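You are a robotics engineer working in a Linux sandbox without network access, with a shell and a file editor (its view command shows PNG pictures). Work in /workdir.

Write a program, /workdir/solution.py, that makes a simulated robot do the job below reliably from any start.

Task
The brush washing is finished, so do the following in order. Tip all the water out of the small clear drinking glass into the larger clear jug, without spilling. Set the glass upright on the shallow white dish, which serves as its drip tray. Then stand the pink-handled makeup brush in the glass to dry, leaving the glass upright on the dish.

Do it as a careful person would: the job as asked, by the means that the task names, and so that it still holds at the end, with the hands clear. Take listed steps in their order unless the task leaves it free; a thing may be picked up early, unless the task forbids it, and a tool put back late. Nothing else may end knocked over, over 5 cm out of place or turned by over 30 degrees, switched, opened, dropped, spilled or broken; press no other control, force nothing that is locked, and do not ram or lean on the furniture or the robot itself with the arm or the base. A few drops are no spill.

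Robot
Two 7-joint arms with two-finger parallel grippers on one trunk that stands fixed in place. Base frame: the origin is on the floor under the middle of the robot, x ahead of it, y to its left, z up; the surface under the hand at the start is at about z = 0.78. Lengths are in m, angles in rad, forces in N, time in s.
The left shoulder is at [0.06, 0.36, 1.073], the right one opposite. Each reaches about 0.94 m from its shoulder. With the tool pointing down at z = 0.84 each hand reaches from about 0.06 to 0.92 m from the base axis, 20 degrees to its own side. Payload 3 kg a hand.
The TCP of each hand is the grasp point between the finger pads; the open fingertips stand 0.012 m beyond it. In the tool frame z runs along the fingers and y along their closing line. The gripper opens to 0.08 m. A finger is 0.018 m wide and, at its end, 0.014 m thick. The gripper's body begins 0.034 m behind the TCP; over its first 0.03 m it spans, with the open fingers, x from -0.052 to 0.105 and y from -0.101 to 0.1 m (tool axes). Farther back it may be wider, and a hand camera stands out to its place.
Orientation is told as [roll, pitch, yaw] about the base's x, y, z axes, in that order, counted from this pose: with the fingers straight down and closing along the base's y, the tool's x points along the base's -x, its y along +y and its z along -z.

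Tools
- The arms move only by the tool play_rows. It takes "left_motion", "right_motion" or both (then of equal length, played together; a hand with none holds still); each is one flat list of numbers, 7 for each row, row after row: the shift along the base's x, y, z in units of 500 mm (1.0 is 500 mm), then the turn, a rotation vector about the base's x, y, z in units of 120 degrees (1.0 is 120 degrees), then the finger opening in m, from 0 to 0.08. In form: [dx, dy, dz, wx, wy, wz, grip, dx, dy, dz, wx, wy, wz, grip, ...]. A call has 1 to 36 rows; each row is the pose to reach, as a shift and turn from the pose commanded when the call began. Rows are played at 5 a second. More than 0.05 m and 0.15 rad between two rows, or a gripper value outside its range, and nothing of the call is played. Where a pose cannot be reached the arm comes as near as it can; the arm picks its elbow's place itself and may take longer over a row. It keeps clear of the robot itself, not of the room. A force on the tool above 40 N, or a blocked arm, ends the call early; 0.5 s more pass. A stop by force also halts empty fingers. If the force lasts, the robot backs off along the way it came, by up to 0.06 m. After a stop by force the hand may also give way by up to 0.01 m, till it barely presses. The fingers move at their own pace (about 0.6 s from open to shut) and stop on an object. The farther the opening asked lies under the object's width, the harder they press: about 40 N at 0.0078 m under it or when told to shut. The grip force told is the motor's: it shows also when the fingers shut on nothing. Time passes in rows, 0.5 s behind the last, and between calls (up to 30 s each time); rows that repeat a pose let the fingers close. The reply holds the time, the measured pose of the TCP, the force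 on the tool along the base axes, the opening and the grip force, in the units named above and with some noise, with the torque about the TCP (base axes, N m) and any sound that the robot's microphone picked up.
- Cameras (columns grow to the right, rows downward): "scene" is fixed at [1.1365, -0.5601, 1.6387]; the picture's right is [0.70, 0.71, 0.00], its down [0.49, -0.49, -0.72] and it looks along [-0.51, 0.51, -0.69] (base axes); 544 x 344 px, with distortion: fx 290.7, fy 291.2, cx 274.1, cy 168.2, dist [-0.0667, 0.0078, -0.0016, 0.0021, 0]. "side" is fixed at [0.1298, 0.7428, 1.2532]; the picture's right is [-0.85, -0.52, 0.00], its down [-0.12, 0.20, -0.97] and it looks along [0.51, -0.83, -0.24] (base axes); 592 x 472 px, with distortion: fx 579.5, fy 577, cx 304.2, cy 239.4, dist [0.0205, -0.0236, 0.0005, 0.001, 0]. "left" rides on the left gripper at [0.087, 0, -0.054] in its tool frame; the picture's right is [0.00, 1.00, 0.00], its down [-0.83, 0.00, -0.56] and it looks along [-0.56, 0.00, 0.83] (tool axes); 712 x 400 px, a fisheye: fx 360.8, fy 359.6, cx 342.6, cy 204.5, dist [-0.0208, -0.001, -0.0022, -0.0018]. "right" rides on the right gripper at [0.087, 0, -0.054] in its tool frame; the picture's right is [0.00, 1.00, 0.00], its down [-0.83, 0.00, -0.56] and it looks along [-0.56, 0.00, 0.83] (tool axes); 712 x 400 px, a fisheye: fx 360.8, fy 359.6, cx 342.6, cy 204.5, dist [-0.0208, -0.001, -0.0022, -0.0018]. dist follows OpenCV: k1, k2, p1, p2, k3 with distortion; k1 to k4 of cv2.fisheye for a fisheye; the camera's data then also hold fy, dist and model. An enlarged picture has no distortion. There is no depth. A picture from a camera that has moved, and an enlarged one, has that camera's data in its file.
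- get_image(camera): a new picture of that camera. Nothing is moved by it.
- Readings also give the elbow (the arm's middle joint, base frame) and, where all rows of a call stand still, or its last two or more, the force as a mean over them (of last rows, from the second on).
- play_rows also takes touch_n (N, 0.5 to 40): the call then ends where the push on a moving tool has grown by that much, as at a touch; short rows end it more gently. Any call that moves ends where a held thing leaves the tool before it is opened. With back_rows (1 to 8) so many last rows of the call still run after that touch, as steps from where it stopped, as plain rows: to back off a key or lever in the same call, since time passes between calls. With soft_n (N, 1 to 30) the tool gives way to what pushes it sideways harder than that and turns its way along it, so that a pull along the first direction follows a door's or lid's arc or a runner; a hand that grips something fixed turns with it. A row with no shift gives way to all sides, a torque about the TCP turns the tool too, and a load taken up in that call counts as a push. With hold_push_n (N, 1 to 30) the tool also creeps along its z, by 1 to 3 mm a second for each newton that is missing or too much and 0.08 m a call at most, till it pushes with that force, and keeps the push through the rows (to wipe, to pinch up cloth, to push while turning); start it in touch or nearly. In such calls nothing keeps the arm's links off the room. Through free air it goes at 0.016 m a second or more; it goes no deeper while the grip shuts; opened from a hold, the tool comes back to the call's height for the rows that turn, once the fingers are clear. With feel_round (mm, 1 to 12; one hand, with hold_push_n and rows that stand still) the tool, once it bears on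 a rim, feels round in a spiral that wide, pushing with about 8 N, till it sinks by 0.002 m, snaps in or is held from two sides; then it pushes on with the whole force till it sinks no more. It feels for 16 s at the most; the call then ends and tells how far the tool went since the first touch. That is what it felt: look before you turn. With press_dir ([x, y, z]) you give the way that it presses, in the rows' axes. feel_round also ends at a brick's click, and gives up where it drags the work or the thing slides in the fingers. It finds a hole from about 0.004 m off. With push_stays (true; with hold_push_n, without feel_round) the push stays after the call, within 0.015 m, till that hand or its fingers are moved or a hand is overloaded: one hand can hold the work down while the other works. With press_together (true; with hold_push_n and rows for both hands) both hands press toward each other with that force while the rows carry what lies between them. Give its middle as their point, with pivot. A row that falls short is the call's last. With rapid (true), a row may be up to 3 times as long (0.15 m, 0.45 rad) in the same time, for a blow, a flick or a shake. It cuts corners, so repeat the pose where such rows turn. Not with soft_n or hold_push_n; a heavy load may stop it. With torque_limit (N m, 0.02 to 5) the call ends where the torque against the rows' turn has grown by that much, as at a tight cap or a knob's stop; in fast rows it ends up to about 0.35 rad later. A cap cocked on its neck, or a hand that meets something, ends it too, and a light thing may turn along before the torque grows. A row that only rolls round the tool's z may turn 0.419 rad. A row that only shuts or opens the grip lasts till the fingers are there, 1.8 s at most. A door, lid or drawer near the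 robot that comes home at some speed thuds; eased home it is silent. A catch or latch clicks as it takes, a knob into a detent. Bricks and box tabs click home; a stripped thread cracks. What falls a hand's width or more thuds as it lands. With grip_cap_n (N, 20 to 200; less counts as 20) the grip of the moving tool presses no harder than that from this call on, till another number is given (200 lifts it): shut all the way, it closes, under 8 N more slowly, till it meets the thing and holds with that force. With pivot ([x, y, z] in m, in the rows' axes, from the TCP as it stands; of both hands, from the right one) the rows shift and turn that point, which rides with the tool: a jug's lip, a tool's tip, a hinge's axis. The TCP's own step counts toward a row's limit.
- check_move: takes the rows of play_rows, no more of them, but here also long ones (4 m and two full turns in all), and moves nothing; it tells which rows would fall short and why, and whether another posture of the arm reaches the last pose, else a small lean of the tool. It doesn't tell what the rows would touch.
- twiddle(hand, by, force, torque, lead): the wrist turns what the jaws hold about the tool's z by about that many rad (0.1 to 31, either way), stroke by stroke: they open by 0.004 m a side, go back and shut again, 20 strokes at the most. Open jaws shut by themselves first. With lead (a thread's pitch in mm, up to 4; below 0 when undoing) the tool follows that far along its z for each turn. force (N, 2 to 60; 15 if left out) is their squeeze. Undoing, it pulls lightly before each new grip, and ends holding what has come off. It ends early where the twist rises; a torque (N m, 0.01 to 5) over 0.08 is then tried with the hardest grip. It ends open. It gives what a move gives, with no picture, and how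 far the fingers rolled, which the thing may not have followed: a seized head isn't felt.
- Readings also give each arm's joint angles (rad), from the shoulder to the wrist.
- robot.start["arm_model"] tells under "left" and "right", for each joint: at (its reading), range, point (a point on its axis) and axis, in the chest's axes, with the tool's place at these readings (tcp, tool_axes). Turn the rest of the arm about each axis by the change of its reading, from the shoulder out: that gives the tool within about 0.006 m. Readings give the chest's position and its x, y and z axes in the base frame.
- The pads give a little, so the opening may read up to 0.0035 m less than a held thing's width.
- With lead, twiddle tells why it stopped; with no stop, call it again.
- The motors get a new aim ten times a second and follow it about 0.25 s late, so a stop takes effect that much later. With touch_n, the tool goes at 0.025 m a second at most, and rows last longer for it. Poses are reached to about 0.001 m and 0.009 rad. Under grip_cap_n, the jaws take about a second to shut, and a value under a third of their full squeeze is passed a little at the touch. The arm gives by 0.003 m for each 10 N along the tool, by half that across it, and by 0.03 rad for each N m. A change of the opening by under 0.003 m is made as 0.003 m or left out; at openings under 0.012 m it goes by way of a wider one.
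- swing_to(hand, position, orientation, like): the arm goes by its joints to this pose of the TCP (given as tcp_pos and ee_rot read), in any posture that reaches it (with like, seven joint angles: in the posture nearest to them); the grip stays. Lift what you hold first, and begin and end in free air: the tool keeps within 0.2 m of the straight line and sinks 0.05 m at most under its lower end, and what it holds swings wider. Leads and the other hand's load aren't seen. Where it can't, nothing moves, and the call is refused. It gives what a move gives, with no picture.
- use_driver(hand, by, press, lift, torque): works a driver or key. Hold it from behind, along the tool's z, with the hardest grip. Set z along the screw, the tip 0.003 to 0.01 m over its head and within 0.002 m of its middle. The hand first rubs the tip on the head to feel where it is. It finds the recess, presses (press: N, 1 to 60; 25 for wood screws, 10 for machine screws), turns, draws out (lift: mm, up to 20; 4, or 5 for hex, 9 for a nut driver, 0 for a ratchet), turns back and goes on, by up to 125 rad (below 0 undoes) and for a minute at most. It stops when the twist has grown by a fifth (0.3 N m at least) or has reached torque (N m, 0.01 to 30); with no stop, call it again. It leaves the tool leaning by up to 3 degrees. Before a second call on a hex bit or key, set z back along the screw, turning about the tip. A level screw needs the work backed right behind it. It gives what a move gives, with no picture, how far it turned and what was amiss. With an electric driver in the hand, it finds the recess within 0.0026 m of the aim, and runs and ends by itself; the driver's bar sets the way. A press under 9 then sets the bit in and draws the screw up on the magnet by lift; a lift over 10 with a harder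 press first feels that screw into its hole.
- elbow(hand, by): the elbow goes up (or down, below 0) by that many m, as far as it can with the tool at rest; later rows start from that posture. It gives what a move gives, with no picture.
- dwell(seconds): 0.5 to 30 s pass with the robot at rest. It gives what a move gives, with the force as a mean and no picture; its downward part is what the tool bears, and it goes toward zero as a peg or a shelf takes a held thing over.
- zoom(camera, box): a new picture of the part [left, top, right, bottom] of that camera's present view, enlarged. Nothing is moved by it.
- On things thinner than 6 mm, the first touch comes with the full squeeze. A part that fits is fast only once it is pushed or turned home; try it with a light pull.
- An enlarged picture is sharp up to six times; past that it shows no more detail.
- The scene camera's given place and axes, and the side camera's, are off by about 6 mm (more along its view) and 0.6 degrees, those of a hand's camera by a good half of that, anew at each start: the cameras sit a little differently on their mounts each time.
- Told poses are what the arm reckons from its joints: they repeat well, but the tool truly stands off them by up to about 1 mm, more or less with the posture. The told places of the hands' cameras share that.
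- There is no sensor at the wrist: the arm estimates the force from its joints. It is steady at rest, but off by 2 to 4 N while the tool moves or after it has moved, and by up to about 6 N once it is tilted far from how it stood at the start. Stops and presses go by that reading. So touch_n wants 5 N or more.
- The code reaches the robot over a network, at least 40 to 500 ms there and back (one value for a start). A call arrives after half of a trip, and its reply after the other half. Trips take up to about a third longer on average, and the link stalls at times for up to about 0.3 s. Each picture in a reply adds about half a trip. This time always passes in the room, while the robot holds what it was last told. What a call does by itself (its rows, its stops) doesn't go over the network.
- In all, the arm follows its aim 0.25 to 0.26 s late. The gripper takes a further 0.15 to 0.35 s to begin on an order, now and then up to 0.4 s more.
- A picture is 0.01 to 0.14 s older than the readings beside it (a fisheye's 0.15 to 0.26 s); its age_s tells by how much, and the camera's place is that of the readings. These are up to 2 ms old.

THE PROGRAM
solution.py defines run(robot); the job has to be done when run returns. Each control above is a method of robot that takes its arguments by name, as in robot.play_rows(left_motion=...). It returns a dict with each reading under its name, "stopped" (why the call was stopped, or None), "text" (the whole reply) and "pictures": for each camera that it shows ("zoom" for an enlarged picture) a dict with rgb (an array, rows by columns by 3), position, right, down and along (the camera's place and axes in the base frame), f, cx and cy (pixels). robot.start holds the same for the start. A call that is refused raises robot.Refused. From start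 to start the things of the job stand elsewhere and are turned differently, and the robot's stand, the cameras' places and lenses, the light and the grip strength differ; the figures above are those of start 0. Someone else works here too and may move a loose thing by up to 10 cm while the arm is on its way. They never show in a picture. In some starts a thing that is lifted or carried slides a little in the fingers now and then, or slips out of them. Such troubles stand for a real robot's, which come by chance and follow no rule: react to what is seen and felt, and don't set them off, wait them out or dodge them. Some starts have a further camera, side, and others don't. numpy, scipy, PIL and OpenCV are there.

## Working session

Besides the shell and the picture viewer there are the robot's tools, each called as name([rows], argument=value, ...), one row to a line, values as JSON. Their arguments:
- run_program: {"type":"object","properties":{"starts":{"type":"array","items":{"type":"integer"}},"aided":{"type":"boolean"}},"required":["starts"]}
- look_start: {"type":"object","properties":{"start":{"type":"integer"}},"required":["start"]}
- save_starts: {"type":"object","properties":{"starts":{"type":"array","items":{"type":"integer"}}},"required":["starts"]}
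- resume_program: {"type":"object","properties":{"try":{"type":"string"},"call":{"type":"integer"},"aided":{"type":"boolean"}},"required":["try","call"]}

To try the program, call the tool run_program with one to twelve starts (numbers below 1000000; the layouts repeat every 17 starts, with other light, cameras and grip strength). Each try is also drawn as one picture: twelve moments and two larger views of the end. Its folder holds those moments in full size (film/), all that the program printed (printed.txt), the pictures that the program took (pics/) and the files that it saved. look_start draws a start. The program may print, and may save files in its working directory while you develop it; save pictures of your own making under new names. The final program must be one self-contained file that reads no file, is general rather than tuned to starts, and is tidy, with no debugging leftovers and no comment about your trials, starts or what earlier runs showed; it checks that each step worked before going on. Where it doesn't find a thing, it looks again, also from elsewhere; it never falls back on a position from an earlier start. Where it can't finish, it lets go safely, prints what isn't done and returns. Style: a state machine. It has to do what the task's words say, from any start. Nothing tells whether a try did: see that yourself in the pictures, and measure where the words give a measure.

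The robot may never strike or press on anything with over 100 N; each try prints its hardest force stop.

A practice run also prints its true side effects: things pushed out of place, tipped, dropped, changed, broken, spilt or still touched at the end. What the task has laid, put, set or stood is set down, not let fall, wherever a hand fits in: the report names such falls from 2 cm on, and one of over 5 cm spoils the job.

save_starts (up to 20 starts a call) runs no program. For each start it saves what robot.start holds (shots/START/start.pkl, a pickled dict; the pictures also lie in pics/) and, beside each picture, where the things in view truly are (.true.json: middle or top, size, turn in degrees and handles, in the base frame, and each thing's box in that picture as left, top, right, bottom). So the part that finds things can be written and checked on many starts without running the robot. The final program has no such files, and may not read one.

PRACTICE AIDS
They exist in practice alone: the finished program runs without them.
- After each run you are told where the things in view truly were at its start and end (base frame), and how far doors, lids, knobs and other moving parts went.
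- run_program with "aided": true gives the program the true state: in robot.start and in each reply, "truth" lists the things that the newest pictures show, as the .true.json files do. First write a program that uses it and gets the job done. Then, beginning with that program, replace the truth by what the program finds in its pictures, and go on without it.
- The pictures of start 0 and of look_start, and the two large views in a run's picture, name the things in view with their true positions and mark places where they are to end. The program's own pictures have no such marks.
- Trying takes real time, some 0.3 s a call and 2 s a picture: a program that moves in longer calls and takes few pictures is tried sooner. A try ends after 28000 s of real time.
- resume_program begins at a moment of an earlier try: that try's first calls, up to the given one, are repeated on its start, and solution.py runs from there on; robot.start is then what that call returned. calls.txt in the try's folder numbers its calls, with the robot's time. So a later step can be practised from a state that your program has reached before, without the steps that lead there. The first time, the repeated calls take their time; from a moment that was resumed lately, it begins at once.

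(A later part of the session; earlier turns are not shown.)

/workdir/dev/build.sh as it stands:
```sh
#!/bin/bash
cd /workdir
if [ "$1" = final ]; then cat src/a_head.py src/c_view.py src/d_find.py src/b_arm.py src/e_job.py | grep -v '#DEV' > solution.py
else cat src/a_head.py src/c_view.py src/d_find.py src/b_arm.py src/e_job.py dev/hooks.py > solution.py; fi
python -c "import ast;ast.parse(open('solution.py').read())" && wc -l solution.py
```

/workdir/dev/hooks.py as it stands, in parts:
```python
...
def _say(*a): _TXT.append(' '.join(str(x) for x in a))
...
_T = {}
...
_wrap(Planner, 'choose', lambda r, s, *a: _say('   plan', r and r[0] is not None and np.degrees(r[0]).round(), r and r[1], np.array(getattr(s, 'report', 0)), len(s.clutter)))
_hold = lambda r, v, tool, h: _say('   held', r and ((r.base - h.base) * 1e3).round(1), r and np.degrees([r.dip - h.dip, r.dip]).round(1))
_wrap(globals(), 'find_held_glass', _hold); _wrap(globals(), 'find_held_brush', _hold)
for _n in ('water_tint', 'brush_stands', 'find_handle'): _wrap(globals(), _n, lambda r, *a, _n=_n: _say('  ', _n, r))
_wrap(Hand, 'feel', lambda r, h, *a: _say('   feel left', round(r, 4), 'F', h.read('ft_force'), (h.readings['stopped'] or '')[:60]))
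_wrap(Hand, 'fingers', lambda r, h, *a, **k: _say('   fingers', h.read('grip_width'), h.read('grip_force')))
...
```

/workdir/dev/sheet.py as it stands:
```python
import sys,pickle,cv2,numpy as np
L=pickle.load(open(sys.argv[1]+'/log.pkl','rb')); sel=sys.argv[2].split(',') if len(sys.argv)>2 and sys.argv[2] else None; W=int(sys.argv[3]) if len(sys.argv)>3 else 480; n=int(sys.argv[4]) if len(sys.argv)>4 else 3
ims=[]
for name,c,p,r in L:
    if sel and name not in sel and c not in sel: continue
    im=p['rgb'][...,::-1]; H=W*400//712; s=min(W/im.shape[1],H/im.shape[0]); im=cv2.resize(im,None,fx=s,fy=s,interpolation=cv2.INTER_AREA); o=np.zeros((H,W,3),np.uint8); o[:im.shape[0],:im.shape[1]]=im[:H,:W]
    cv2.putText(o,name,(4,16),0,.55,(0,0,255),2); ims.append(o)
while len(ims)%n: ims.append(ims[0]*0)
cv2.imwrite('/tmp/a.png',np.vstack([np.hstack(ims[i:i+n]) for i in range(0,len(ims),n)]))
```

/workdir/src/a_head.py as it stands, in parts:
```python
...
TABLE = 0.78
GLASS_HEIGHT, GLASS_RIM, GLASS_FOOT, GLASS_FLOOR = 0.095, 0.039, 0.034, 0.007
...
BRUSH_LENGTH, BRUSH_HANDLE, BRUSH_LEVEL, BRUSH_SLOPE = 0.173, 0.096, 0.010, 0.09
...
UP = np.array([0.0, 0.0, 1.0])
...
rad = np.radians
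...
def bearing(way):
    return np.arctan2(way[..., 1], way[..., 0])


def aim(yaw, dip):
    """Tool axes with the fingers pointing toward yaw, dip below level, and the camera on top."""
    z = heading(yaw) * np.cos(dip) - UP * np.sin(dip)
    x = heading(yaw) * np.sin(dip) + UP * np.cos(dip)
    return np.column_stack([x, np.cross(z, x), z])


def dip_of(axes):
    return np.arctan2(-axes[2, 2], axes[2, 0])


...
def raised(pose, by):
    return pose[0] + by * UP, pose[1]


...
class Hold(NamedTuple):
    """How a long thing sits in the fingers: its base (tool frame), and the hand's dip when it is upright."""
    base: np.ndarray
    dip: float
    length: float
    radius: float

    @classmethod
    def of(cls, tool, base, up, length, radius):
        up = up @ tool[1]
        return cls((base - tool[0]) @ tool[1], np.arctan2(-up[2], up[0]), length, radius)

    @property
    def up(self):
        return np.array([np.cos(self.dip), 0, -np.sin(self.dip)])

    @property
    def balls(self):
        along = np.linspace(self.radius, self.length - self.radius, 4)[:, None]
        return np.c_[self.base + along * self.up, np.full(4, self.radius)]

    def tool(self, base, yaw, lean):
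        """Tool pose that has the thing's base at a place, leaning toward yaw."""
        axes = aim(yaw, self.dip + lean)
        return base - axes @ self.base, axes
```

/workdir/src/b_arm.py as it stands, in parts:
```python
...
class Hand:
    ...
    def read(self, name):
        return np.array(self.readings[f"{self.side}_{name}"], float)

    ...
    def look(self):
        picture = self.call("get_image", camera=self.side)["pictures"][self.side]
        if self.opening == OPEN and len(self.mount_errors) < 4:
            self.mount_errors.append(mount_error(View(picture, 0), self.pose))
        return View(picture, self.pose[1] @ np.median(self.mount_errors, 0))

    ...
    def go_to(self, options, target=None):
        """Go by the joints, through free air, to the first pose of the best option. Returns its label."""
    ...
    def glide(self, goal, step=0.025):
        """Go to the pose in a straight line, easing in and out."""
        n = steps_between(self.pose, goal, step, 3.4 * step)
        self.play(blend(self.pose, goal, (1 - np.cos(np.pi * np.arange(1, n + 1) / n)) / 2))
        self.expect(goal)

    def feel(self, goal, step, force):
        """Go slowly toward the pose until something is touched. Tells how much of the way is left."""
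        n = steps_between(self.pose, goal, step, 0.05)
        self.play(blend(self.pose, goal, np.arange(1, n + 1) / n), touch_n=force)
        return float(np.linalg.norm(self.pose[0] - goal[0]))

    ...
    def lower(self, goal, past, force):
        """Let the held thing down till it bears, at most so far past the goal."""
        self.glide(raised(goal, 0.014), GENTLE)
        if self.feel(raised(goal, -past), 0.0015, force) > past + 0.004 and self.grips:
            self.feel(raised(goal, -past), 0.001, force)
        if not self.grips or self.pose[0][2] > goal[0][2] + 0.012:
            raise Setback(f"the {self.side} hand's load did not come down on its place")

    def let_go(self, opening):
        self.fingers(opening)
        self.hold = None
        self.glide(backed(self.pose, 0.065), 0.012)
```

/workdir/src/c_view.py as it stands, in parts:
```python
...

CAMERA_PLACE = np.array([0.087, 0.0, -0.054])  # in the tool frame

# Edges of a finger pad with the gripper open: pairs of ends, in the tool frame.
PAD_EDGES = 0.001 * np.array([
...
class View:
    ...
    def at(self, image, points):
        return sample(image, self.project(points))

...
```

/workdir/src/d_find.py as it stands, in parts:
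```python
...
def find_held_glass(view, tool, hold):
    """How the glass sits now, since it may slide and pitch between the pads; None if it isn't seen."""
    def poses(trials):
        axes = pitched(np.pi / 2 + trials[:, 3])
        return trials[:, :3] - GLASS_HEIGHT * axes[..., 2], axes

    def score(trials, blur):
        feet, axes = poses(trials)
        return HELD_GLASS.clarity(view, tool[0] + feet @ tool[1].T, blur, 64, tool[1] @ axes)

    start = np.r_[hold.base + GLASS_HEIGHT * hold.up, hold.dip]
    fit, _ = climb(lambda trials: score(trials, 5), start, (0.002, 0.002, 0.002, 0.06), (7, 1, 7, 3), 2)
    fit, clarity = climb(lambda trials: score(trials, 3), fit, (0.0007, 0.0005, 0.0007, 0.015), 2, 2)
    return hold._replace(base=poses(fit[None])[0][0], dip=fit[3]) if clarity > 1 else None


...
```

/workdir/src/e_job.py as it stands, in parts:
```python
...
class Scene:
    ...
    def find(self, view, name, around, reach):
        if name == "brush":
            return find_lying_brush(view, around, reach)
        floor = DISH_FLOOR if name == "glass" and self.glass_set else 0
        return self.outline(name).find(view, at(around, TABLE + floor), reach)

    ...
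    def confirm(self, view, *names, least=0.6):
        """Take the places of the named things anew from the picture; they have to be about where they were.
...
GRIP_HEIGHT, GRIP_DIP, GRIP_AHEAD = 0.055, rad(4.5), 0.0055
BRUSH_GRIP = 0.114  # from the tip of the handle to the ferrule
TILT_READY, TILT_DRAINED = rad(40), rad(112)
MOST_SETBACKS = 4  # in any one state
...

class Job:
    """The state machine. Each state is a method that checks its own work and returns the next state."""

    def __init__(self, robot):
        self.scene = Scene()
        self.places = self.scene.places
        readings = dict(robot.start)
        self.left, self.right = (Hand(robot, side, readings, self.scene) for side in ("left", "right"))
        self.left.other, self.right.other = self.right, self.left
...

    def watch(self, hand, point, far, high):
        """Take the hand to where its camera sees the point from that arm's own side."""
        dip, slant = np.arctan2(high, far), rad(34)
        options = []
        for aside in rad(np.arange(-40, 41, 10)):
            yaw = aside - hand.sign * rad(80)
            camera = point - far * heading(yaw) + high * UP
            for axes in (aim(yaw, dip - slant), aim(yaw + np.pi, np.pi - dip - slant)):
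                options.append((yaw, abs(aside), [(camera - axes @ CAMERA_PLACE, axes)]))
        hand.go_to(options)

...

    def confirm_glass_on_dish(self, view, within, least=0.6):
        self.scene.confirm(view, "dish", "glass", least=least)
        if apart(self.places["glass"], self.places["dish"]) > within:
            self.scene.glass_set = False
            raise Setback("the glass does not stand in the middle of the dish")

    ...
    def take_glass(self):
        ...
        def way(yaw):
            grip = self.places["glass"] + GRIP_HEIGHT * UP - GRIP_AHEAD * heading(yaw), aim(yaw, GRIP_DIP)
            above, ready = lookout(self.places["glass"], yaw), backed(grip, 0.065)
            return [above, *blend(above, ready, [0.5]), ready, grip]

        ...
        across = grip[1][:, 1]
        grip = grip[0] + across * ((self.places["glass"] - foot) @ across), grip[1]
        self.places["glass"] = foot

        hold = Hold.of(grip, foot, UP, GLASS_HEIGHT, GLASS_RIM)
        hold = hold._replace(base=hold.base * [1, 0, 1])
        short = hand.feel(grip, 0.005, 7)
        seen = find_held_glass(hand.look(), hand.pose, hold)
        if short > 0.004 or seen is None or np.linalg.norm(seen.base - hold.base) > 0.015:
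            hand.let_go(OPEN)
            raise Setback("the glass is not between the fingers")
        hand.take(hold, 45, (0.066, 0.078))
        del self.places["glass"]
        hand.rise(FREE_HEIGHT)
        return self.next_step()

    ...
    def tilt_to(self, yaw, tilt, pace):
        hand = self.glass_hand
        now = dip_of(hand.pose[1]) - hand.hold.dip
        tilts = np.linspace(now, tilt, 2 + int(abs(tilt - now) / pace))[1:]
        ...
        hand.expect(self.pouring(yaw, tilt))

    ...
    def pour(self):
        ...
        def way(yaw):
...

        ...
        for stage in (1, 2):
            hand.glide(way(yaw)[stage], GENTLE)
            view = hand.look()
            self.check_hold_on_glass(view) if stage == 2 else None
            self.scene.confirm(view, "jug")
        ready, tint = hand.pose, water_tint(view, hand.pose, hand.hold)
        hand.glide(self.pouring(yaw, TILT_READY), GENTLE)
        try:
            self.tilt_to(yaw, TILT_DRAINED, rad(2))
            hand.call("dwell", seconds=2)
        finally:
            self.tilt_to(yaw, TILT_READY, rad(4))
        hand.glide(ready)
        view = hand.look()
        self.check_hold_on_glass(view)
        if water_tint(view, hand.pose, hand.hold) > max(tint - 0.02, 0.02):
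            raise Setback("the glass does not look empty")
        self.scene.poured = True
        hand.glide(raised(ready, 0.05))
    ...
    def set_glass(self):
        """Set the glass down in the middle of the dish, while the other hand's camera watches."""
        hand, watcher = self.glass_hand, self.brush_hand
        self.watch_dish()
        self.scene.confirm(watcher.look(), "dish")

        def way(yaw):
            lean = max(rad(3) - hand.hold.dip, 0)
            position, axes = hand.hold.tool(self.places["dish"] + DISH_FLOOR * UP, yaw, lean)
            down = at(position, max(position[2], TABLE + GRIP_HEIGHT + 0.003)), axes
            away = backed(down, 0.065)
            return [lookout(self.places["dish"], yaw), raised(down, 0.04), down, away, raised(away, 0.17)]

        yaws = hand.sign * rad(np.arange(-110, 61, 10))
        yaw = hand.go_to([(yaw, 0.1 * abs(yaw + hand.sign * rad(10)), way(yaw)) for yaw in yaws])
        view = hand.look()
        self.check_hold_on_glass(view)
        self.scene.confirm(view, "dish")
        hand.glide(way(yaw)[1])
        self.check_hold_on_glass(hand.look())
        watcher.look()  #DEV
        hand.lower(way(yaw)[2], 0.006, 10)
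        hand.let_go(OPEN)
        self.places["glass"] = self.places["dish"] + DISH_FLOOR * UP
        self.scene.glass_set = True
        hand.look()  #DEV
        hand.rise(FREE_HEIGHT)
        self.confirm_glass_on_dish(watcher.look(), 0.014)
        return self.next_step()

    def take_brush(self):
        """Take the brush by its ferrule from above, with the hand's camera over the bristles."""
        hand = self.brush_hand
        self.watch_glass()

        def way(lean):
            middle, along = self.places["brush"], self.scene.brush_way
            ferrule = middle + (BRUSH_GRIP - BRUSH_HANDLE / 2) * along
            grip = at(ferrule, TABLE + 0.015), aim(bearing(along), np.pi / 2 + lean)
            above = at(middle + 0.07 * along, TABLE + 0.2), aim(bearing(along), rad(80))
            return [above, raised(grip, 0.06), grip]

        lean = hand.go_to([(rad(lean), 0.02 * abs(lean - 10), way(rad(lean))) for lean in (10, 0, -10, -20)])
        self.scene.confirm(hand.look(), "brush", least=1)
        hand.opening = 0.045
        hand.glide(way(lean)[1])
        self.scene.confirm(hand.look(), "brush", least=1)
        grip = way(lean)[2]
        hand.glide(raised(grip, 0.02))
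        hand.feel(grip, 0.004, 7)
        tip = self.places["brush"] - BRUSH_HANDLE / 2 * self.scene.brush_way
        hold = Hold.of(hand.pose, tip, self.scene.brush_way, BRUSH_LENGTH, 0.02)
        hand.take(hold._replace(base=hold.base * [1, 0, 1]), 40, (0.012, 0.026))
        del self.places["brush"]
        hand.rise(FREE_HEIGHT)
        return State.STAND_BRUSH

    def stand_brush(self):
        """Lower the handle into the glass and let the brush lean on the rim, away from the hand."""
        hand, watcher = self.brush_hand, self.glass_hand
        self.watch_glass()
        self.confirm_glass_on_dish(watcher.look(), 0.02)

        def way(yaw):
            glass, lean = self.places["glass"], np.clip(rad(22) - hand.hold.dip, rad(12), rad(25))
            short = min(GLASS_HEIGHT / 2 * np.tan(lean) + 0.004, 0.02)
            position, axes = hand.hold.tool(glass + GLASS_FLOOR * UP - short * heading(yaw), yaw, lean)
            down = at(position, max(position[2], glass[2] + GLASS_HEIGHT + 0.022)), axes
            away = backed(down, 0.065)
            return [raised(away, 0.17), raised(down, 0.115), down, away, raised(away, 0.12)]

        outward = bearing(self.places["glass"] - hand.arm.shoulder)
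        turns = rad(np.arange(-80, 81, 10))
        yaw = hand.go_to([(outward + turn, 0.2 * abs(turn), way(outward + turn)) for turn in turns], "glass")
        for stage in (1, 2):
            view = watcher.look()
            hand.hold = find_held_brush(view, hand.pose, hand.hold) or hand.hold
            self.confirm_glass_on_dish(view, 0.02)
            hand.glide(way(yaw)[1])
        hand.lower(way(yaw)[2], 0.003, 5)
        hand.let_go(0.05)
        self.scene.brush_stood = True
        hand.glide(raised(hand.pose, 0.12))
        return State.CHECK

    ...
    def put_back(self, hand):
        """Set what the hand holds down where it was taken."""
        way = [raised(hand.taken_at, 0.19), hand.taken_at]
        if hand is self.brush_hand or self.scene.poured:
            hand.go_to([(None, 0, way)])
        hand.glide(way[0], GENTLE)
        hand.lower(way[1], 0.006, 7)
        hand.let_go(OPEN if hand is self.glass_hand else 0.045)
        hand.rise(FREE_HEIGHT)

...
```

```bash
cd /workdir && cut -c1-150 runs/013_start1/dbg.txt; python dev/sheet.py runs/013_start1 "" 400 4
```

```text
   plan False [ 0.2434 -0.2143  0.0029  1.896   0.0431  1.6291  0.2452] [0.0434 0.0745 1.1409 0.3263] 0
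LOOK survey_L1 t 2.2 [0.4994 0.2412 1.2199] w 0.0799 F [ 1.8  0.2 -0.2] q [ 0.232 -0.218  0.01   1.901  0.045  1.628  0.243]
   find jug 0.38 1.20 [0.7073 0.0475 0.78  ]   err [-2.9  0.7]
   find dish 0.38 0.87 [ 0.6175 -0.1472  0.78  ]   err [-11.5  12.8]
   find glass 0.38 1.05 [0.728  0.4421 0.78  ]   err [-4.   0.1]
   find brush 0.38 0.54 [0.9603 0.253  0.79  ] -165.3  
   plan False [ 0.2438 -0.2145  0.0023  1.8962  0.0428  1.6293  0.2449] [0.0622 0.2317 1.1406 0.3263] 0
LOOK survey_R1 t 5.9 [ 0.5002 -0.2402  1.2204] w 0.0799 F [ 1.4 -0.4 -0.7] q [ 0.255 -0.215 -0.009  1.895  0.045  1.63   0.243]
   find jug 0.38 1.14 [0.7092 0.0454 0.78  ]   err [-1.  -1.4]
   find dish 0.38 1.31 [ 0.6283 -0.1626  0.78  ]   err [-0.7 -2.6]
   find glass 0.38 0.52 [ 0.9481 -0.1982  0.78  ]   err [ 216.1 -640.2]
   find brush 0.38 1.57 [ 0.7853 -0.2705  0.79  ] 63.8  
   find_handle [0.8019 0.0558 0.78  ]
   plan 80.0 [ 0.1167 -0.0421 -0.0723  2.0738  0.0316  1.1031 -1.366 ] [0.146  0.2295 0.9631 0.3192] 0
   plan 30.0 [ 0.1956 -0.0158 -0.258   2.3257 -1.7643  0.3832 -1.0882] [0.9155 0.0819 0.3603 0.1885] 5
LOOK take_glass_L1 t 17.6 [0.6407 0.3919 1.0398] w 0.0799 F [-1.6 -0.5  1.5] q [ 0.058 -0.016 -0.117  2.328 -1.77   0.386 -1.084]
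   find jug 0.13 0.48 [0.7134 0.0404 0.78  ]  d 9.3 err [ 3.2 -6.4]
   find glass 0.13 1.43 [0.7335 0.443  0.78  ]  d 5.5 err [1.5 1. ]
LOOK take_glass_L2 t 20.0 [0.6605 0.4    0.941 ] w 0.0799 F [-2.8 -1.9  1.8] q [ 0.093  0.241 -0.07   2.309 -2.346  0.738 -0.417]
   find jug 0.13 0.22 [0.8068 0.1742 0.78  ]  d 161.1 err [ 96.7 127.4]
   find glass 0.13 1.35 [0.7335 0.4421 0.78  ]  d 1.0 err [1.5 0.1]
LOOK take_glass_L3 t 22.6 [0.6723 0.4069 0.8391] w 0.0799 F [-2.8 -1.1  1.9] q [ 0.154  0.602 -0.058  2.253 -2.478  1.241 -0.152]
   find jug 0.13 0.07 [0.8321 0.1741 0.78  ]  d 177.7 err [122.  127.2]
   find glass 0.13 1.20 [0.7376 0.4445 0.78  ]  d 4.8 err [5.6 2.5]
   feel left 0.0006 F [-1.3 -2.1  0.8] 
LOOK take_glass_L4 t 27.2 [0.7289 0.4394 0.8356] w 0.0799 F [-1.3 -2.1  0.8] q [ 0.101  0.703 -0.091  2.053 -2.531  1.141 -0.168]
   held [-0.5  0.  11. ] [ 6.7 11.2]
   fingers 0.0708 35.9
   plan 30.0 [ 0.105  0.271 -0.131  2.154 -2.464  0.871 -0.393] [0.042  0.0612 0.3985 0.1595] 0
LOOK pour_L1 t 39.2 [ 0.5695 -0.032   1.0196] w 0.0708 F [-1.2 -0.4 -1.1] q [ 0.567  0.33   0.323  1.923 -1.236  1.15  -1.045]
   find jug 0.13 1.13 [0.711  0.0483 0.78  ]  d 3.8 err [0.9 1.4]
LOOK pour_L2 t 41.6 [0.6507 0.0132 1.0363] w 0.0708 F [-1.3 -1.3 -0.9] q [ 0.417  0.361  0.288  1.806 -1.091  0.983 -1.295]
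   held [ 0.9 -0.4 -1.7] [-0.2  4.3]
   find jug 0.13 0.97 [0.7086 0.0477 0.78  ]  d 2.5 err [-1.6  0.9]
   water_tint 0.06260357797145844
LOOK pour_L3 t 59.1 [0.6509 0.0131 1.0363] w 0.0708 F [ 0.6 -1.  -1.7] q [ 0.429  0.361  0.272  1.806 -1.086  0.976 -1.297]
   held [-3.1  0.5  1.7] [0.  4.3]
   water_tint 0.0012097787111997604
   plan 80.0 [ 0.1167 -0.0421 -0.0723  2.0738  0.0316  1.1031 -1.366 ] [0.0228 0.0495 0.9631 0.3192] 0
LOOK set_glass_R1 t 62.1 [ 0.5984 -0.3314  1.0886] w 0.0799 F [ 1.1  0.  -1.2] q [ 0.229 -0.044 -0.182  2.075  0.028  1.1   -1.358]
   find jug 0.13 1.02 [0.7114 0.0477 0.78  ]  d 2.8 err [1.2 0.9]
   find dish 0.13 1.36 [ 0.6298 -0.1596  0.78  ]  d 3.3 err [0.8 0.4]
   plan -20.0 [ 1.1127  0.2574 -0.3658  2.0087 -1.5878  0.2756 -1.2341] [0.6575 0.0323 0.3969 0.1401] 12
LOOK set_glass_L1 t 65.1 [ 0.5353 -0.1257  1.0395] w 0.0708 F [-0.1 -0.7 -1.2] q [ 1.082  0.255 -0.33   2.011 -1.588  0.286 -1.239]
   held [ 0.1 -0.1 -2.9] [-1.3  3. ]
   find jug 0.13 1.21 [0.7101 0.0482 0.78  ]  d 1.6 err [-0.   1.4]
   find dish 0.13 1.11 [ 0.6308 -0.1601  0.78  ]  d 1.1 err [ 1.8 -0.1]
LOOK set_glass_L2 t 68.3 [ 0.6276 -0.1588  0.8845] w 0.0708 F [-1.8 -0.2 -0.4] q [ 1.052  0.799 -0.257  1.717 -2.482  0.885 -0.222]
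   held [-0.3  0.1  2.5] [1.3 4.3]
LOOK set_glass_R2 t 68.3 [ 0.5985 -0.3315  1.0885] w 0.0799 F [ 0.7 -0.3 -1.4] q [ 0.229 -0.044 -0.182  2.075  0.028  1.1   -1.358]
   feel left 0.0116 F [-1.2 -0.7  1.6] stopped in row 9 (left hand): the force on the tool changed 
   feel left 0.0106 F [-2.6  0.3  3.8] stopped in row 7 (left hand): the force on the tool changed 
   fingers 0.0799 0.1
LOOK set_glass_L3 t 77.8 [ 0.5648 -0.1364  0.8542] w 0.0799 F [-0.7 -1.5  1.1] q [ 1.115  0.738 -0.23   1.932 -2.454  1.018 -0.169]
LOOK set_glass_R3 t 80.7 [ 0.5983 -0.3314  1.0887] w 0.0799 F [ 0.5 -0.5 -1.1] q [ 0.229 -0.044 -0.182  2.075  0.028  1.1   -1.358]
   find jug 0.13 0.92 [0.7118 0.0471 0.78  ]  d 3.2 err [1.6 0.3]
   find dish 0.13 1.14 [ 0.6305 -0.1607  0.78  ]  d 0.6 err [ 0.5 -0.7]
   find glass 0.13 1.06 [ 0.6308 -0.1611  0.788 ]  d 0.9 err [ 0.8 -1.1]
   plan -80.0 [ 0.5188  0.0432 -0.0774  1.9112  0.2997  1.0243 -1.09  ] [0.2527 0.2066 1.1256 0.3121] 0
   plan -20.0 [ 0.6289  0.8971 -0.7536  1.1747  0.765   1.2234  1.8841] [2.9541 0.0087 0.1929 0.0875] 62
LOOK take_brush_R1 t 94.9 [ 0.816  -0.2084  0.98  ] w 0.0799 F [ 1.1 -1.7  0.6] q [ 0.649  0.911 -0.792  1.176  0.796  1.234  1.874]
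   find jug 0.13 0.32 [ 0.6589 -0.0557  0.78  ]  d 114.7 err [ -51.2 -102.5]
   find brush 0.13 1.75 [ 0.7853 -0.2687  0.79  ] 64.6 d 1.8 
LOOK take_brush_R2 t 98.0 [ 0.8131 -0.2083  0.8544] w 0.0451 F [ 1.1 -0.5 -0.1] q [ 0.595  0.988 -0.635  1.335  1.035  0.956  1.632]
   find jug 0.13 0.07 [0.7395 0.0168 0.78  ]  d 43.7 err [ 29.3 -30. ]
   find brush 0.13 1.34 [ 0.7963 -0.2517  0.79  ] 64.1 d 20.2 
PRINT TAKE_BRUSH: the brush is not where it was seen
   fingers 0.0799 0.1
   plan -80.0 [ 0.5188  0.0432 -0.0774  1.9112  0.2997  1.0243 -1.09  ] [0.0216 0.1296 1.1256 0.3121] 0
   plan -10.0 [ 0.6151  0.9644 -0.7693  1.059   0.7974  1.2696  1.9196] [3.0791 0.0022 0.1574 0.0539] 67
LOOK take_brush_R3 t 106.2 [ 0.8268 -0.1896  0.98  ] w 0.0799 F [ 0.1 -0.4 -0.9] q [ 0.609  0.956 -0.754  1.065  0.785  1.264  1.925]
   find jug 0.13 0.37 [ 0.663  -0.0546  0.78  ]  d 112.0 err [ -47.1 -101.5]
   find brush 0.13 1.77 [ 0.7875 -0.2697  0.79  ] 61.1 d 20.0 
PRINT TAKE_BRUSH: the brush is not where it was seen
   plan -80.0 [ 0.5188  0.0432 -0.0774  1.9112  0.2997  1.0243 -1.09  ] [0.0208 0.0941 1.1256 0.3121] 0
   plan -20.0 [ 0.6334  0.9257 -0.7858  1.1449  0.7962  1.2369  1.9253] [2.8101 0.0069 0.1516 0.0819] 62
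LOOK take_brush_R4 t 111.0 [ 0.8208 -0.2084  0.9803] w 0.0799 F [ 2.1 -0.1 -0.3] q [ 0.641  0.925 -0.794  1.152  0.806  1.234  1.918]
   find jug 0.13 0.30 [ 0.619  -0.0226  0.78  ]  d 113.9 err [-91.2 -69.4]
   find brush 0.13 1.78 [ 0.787  -0.2702  0.79  ] 61.4 d 0.7 
LOOK take_brush_R5 t 114.1 [ 0.8185 -0.2127  0.8548] w 0.0451 F [1.1 1.4 0.1] q [ 0.595  1.002 -0.649  1.319  1.035  0.948  1.688]
   find jug 0.13 0.06 [ 0.7771 -0.0763  0.78  ]  d 141.7 err [  66.9 -123.1]
   find brush 0.13 1.45 [ 0.793  -0.2542  0.79  ] 62.9 d 17.1 
   feel left 0.0004 F [ 1.2 -0.5 -0.4] 
   fingers 0.023 34.7
   plan -80.0 [ 0.5188  0.0432 -0.0774  1.9112  0.2997  1.0243 -1.09  ] [0.0207 0.1194 1.1256 0.3121] 0
LOOK stand_brush_L1 t 123.5 [0.5909 0.0661 1.133 ] w 0.0799 F [0.1 0.8 0.6] q [ 0.606  0.044 -0.164  1.913  0.3    1.023 -1.093]
   find jug 0.13 0.99 [0.7081 0.0477 0.78  ]  d 0.5 err [-2.   0.9]
   find dish 0.13 1.24 [ 0.6278 -0.1562  0.78  ]  d 5.2 err [-2.2  3.8]
   find glass 0.13 0.96 [ 0.6276 -0.155   0.788 ]  d 6.9 err [-2.4  5. ]
   plan 80.0 [ 0.0745  0.1275 -0.097   2.1782  1.5505  1.3459  0.8535] [0.4562 0.0425 0.8517 0.231 ] 32
LOOK stand_brush_L2 t 129.6 [0.5908 0.0659 1.133 ] w 0.0799 F [ 0.3  0.3 -1.3] q [ 0.606  0.044 -0.164  1.913  0.3    1.023 -1.093]
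   held [-17.8   0.   -2.8] [ -3.6 -18.4]
   find jug 0.13 0.99 [0.7081 0.0477 0.78  ]  d 0.5 err [-2.   0.9]
   find dish 0.13 1.26 [ 0.6283 -0.1562  0.78  ]  d 0.5 err [-1.7  3.8]
   find glass 0.13 1.00 [ 0.6277 -0.156   0.788 ]  d 1.0 err [-2.3  4. ]
LOOK stand_brush_L3 t 132.7 [0.5909 0.066  1.133 ] w 0.0799 F [ 0.5  0.1 -1.1] q [ 0.606  0.044 -0.164  1.913  0.3    1.023 -1.093]
   held [-2.7  0.  -2.4] [  0.4 -18.1]
   find jug 0.13 0.99 [0.7081 0.0477 0.78  ]  d 0.5 err [-2.   0.9]
   find dish 0.13 1.22 [ 0.6283 -0.1557  0.78  ]  d 0.6 err [-1.7  4.3]
   find glass 0.13 1.20 [ 0.628  -0.1571  0.788 ]  d 1.1 err [-2.   2.9]
   feel left 0.0094 F [ 0.3 -3.1  0.6] stopped in row 8 (right hand): the force on the tool changed
   feel left 0.0095 F [ 0.8 -2.8  1.4] stopped in row 4 (right hand): the force on the tool changed
   fingers 0.0499 0.1
LOOK check_L1 t 144.7 [0.5909 0.066  1.1329] w 0.0799 F [-0.3  0.1 -1.5] q [ 0.604  0.044 -0.164  1.913  0.3    1.023 -1.093]
LOOK check_R1 t 144.7 [ 0.6227 -0.1908  1.0549] w 0.0499 F [ 2.  -2.9  0.7] q [ 0.019  0.204 -0.052  2.182  1.599  1.393  0.763]
   brush_stands True
   find jug 0.13 1.00 [0.7081 0.0475 0.78  ]  d 0.5 err [-2.   0.6]
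   find dish 0.13 1.17 [ 0.6285 -0.1555  0.78  ]  d 0.2 err [-1.5  4.5]
   find glass 0.13 0.64 [ 0.6035 -0.0822  0.788 ]  d 78.8 err [-25.5  77.8]
   find glass 0.01 0.56 [ 0.6278 -0.1572  0.788 ]  d 0.3 err [-1.2  2.8]
PRINT Done: the water is in the jug, the glass on the dish and the brush in the glass.
```

View /tmp/a.png

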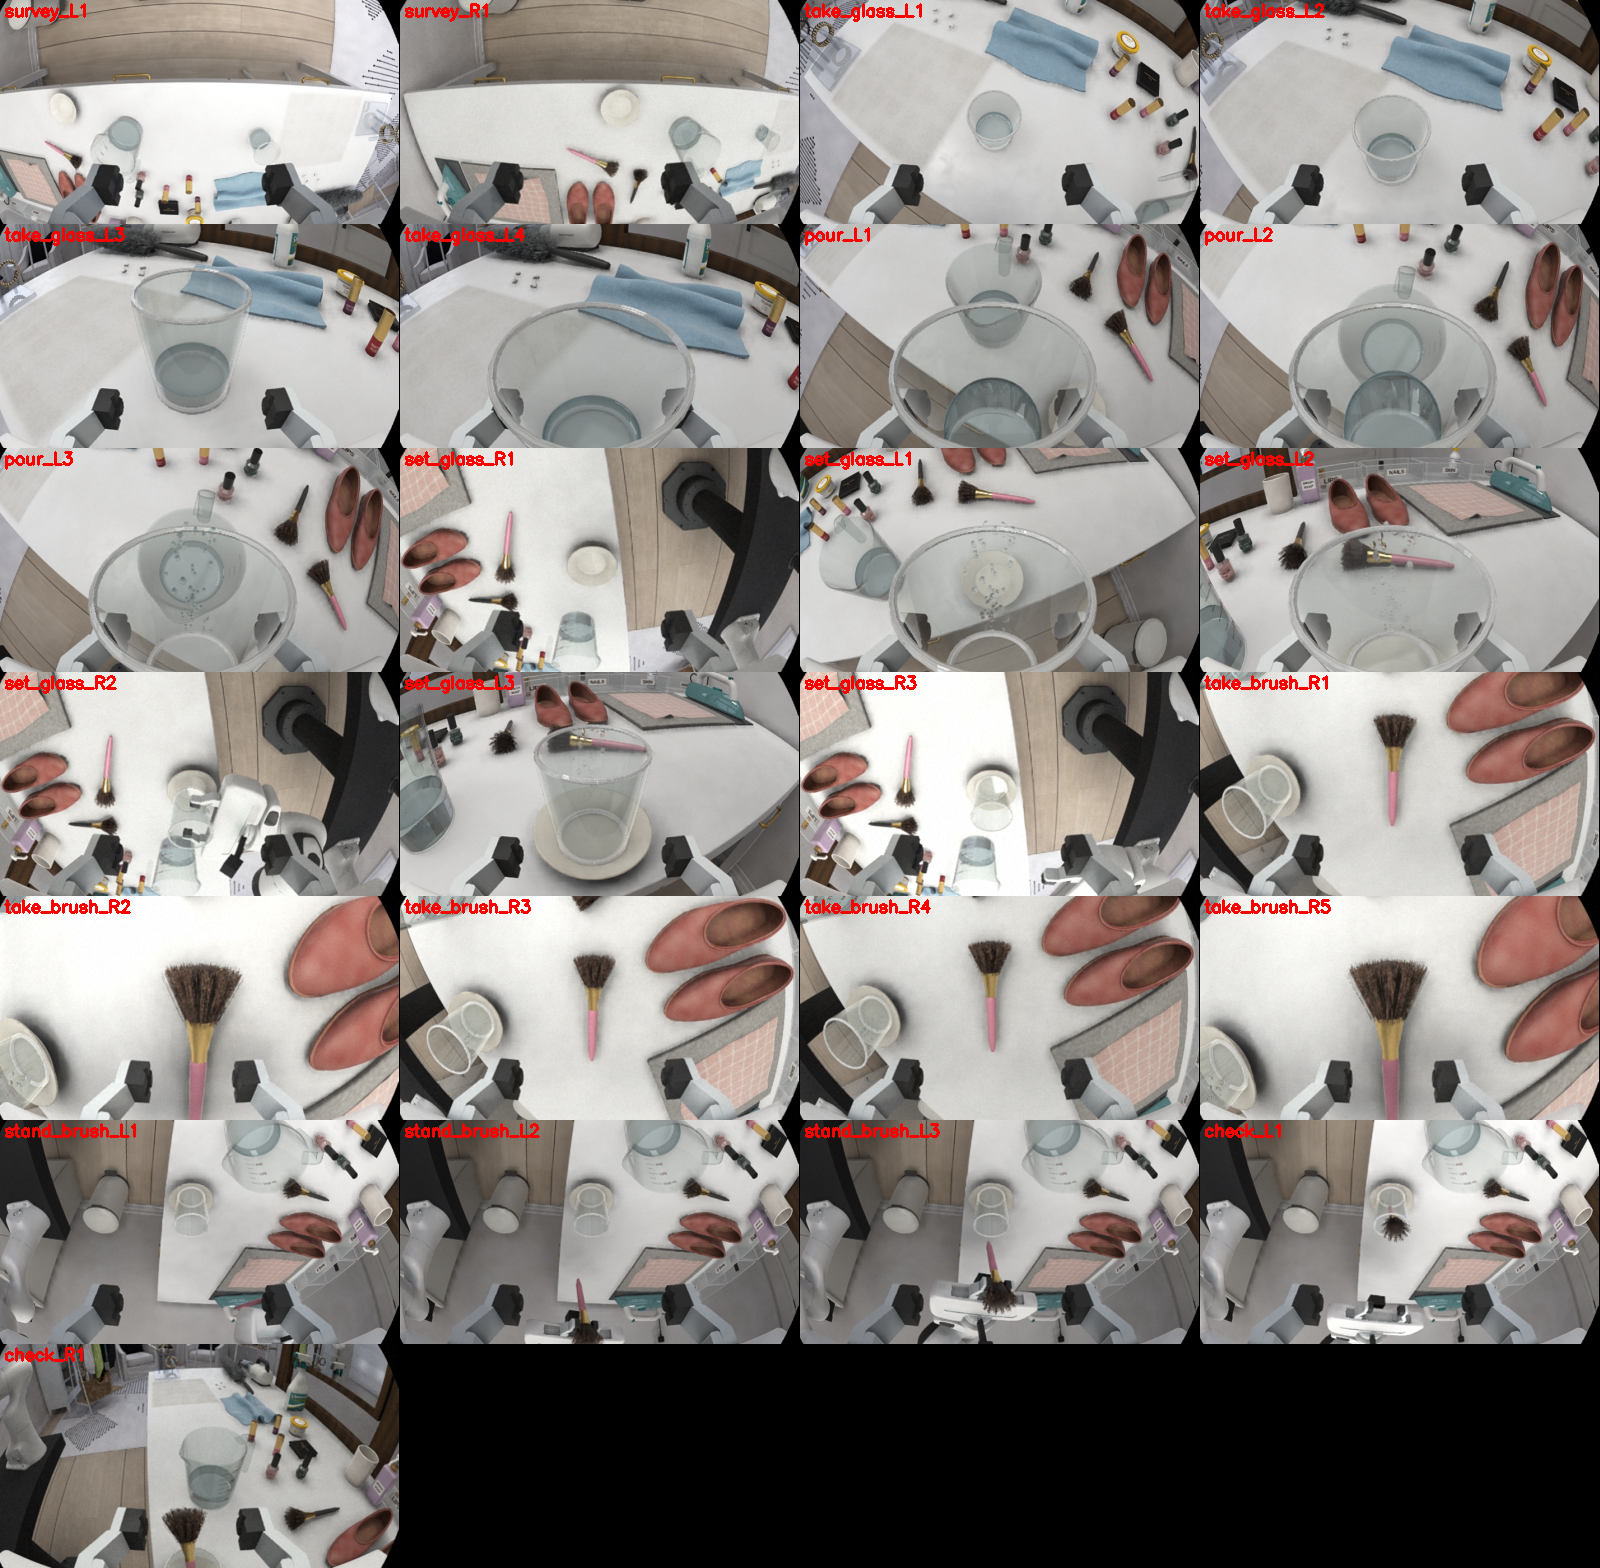

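```bash
cd /workdir && python - <<'E'
p='src/c_view.py'; s=open(p).read()
s=s.replace("CAMERA_PLACE = np.array([0.087, 0.0, -0.054])  # in the tool frame\n\n","")
open(p,'w').write(s)
p='src/a_head.py'; s=open(p).read()
s=s.replace('''    @property
    def balls(self):''','''    @property
    def top(self):
        return self.base + self.length * self.up

    @property
    def balls(self):''')
open(p,'w').write(s)
p='src/d_find.py'; s=open(p).read()
s=s.replace('''    start = np.r_[hold.base + GLASS_HEIGHT * hold.up, hold.dip]
''','''    start = np.r_[hold.top, hold.dip]
''')
open(p,'w').write(s)
p='src/e_job.py'; s=open(p).read()
s=s.replace('''TILT_READY,''','''CAMERA_PLACE, CAMERA_SLANT = np.array([0.087, 0.0, -0.054]), rad(34)  # in the tool frame
TILT_READY,''',1)
s=s.replace('''class Job:''','''def viewing(point, yaw, dip, distance):
    """Pose, with the fingers aimed so, that has the point in the middle of the hand's picture."""
    axes = aim(yaw, dip)
    return point - distance * aim(yaw, dip + CAMERA_SLANT)[:, 2] - axes @ CAMERA_PLACE, axes


class Job:''')
i=s.index("    def watch(self"); j=s.index("    def confirm_glass_on_dish")
s=s[:i]+'''    def watch(self, hand, point, slope, distance):
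        """Take the hand to where its camera looks down on the point from that arm's own side."""
        options = []
        for aside in rad(np.arange(-40, 41, 10)):
            yaw = aside - hand.sign * rad(80)
            for turned, dip in ((yaw, slope), (yaw + np.pi, np.pi - slope)):
                options.append((yaw, abs(aside), [viewing(point, turned, dip - CAMERA_SLANT, distance)]))
        hand.go_to(options)

    def watch_dish(self):
        self.watch(self.brush_hand, self.places["dish"], rad(54), 0.445)

    def watch_glass(self):
        self.watch(self.glass_hand, self.places["glass"] + 0.11 * UP, rad(38), 0.42)

'''+s[j:]
s=s.replace("np.linalg.norm(seen.base - hold.base) > 0.015","np.linalg.norm(seen.top - hold.top) > 0.012")
i=s.index("        def way(lean):"); j=s.index("        hand.feel(grip, 0.004, 7)")
s=s[:i]+'''        def way(dip):
            middle, along = self.places["brush"], self.scene.brush_way
            yaw, sight = bearing(along), middle + 0.02 * along
            grip = at(middle + (BRUSH_GRIP - BRUSH_HANDLE / 2) * along, TABLE + 0.015), aim(yaw, dip)
            return [viewing(sight, yaw, rad(80), 0.28), viewing(sight, yaw, dip, 0.165), raised(grip, 0.035), grip]

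        dips = rad([100, 90, 80, 70])
        dip = hand.go_to([(dip, dips[0] - dip, way(dip)) for dip in dips])
        for stage in (1, 2):
            self.scene.confirm(hand.look(), "brush", least=1)
            hand.opening = BRUSH_OPENING
            hand.glide(way(dip)[stage])
        grip = way(dip)[3]
'''+s[j:]
s=s.replace("BRUSH_GRIP = 0.114  # from the tip of the handle to the ferrule","BRUSH_GRIP, BRUSH_OPENING = 0.114, 0.048  # the grip is on the ferrule, so far from the handle's tip")
s=s.replace("hand.let_go(0.05)","hand.let_go(BRUSH_OPENING)").replace("else 0.045)","else BRUSH_OPENING)")
s=s.replace('''        try:
            self.tilt_to(yaw, TILT_DRAINED, rad(2))
''','''        try:
            self.tilt_to(yaw, rad(58), rad(2)); self.scene.find(hand.look(), "jug", self.places["jug"], 0.13)  #DEV
            self.tilt_to(yaw, TILT_DRAINED, rad(2))
''')
s=s.replace("        watcher.look()  #DEV\n        hand.lower(way(yaw)[2], 0.006, 10)\n","        self.scene.find(watcher.look(), 'dish', self.places['dish'], 0.13)  #DEV\n        hand.lower(way(yaw)[2], 0.006, 10)\n        hand.look()  #DEV\n")
open(p,'w').write(s)
p='dev/hooks.py'; s=open(p).read()
s=s.replace("""_hold = lambda r, v, tool, h: _say('   held', r and ((r.base - h.base) * 1e3).round(1), r and np.degrees([r.dip - h.dip, r.dip]).round(1))""",
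"""def _hold(r, v, tool, h):
    e = ''
    if r and r.radius > .03 and 'rinse glass' in _T:
        t = _T['rinse glass']; e = f"err {((tool[0] + tool[1] @ (r.base + .0477 * r.up) - t['centre']) @ tool[1] * 1e3).round(1)} tilt {np.degrees(dip_of(tool[1]) - r.dip):.1f} true {t['tilt']}"
    _say('   held', r and ((r.base - h.base) * 1e3).round(1), r and ((r.top - h.top) * 1e3).round(1), r and np.degrees([r.dip - h.dip, r.dip]).round(1), e)""")
s=s.replace("""h.read('ft_force'), (h.readings['stopped'] or '')[:60]))""","""h.read('ft_force'), (h.readings['stopped'] or '')[:100]))""")
open(p,'w').write(s)
E
dev/build.sh
```

```text
1287 solution.py
```

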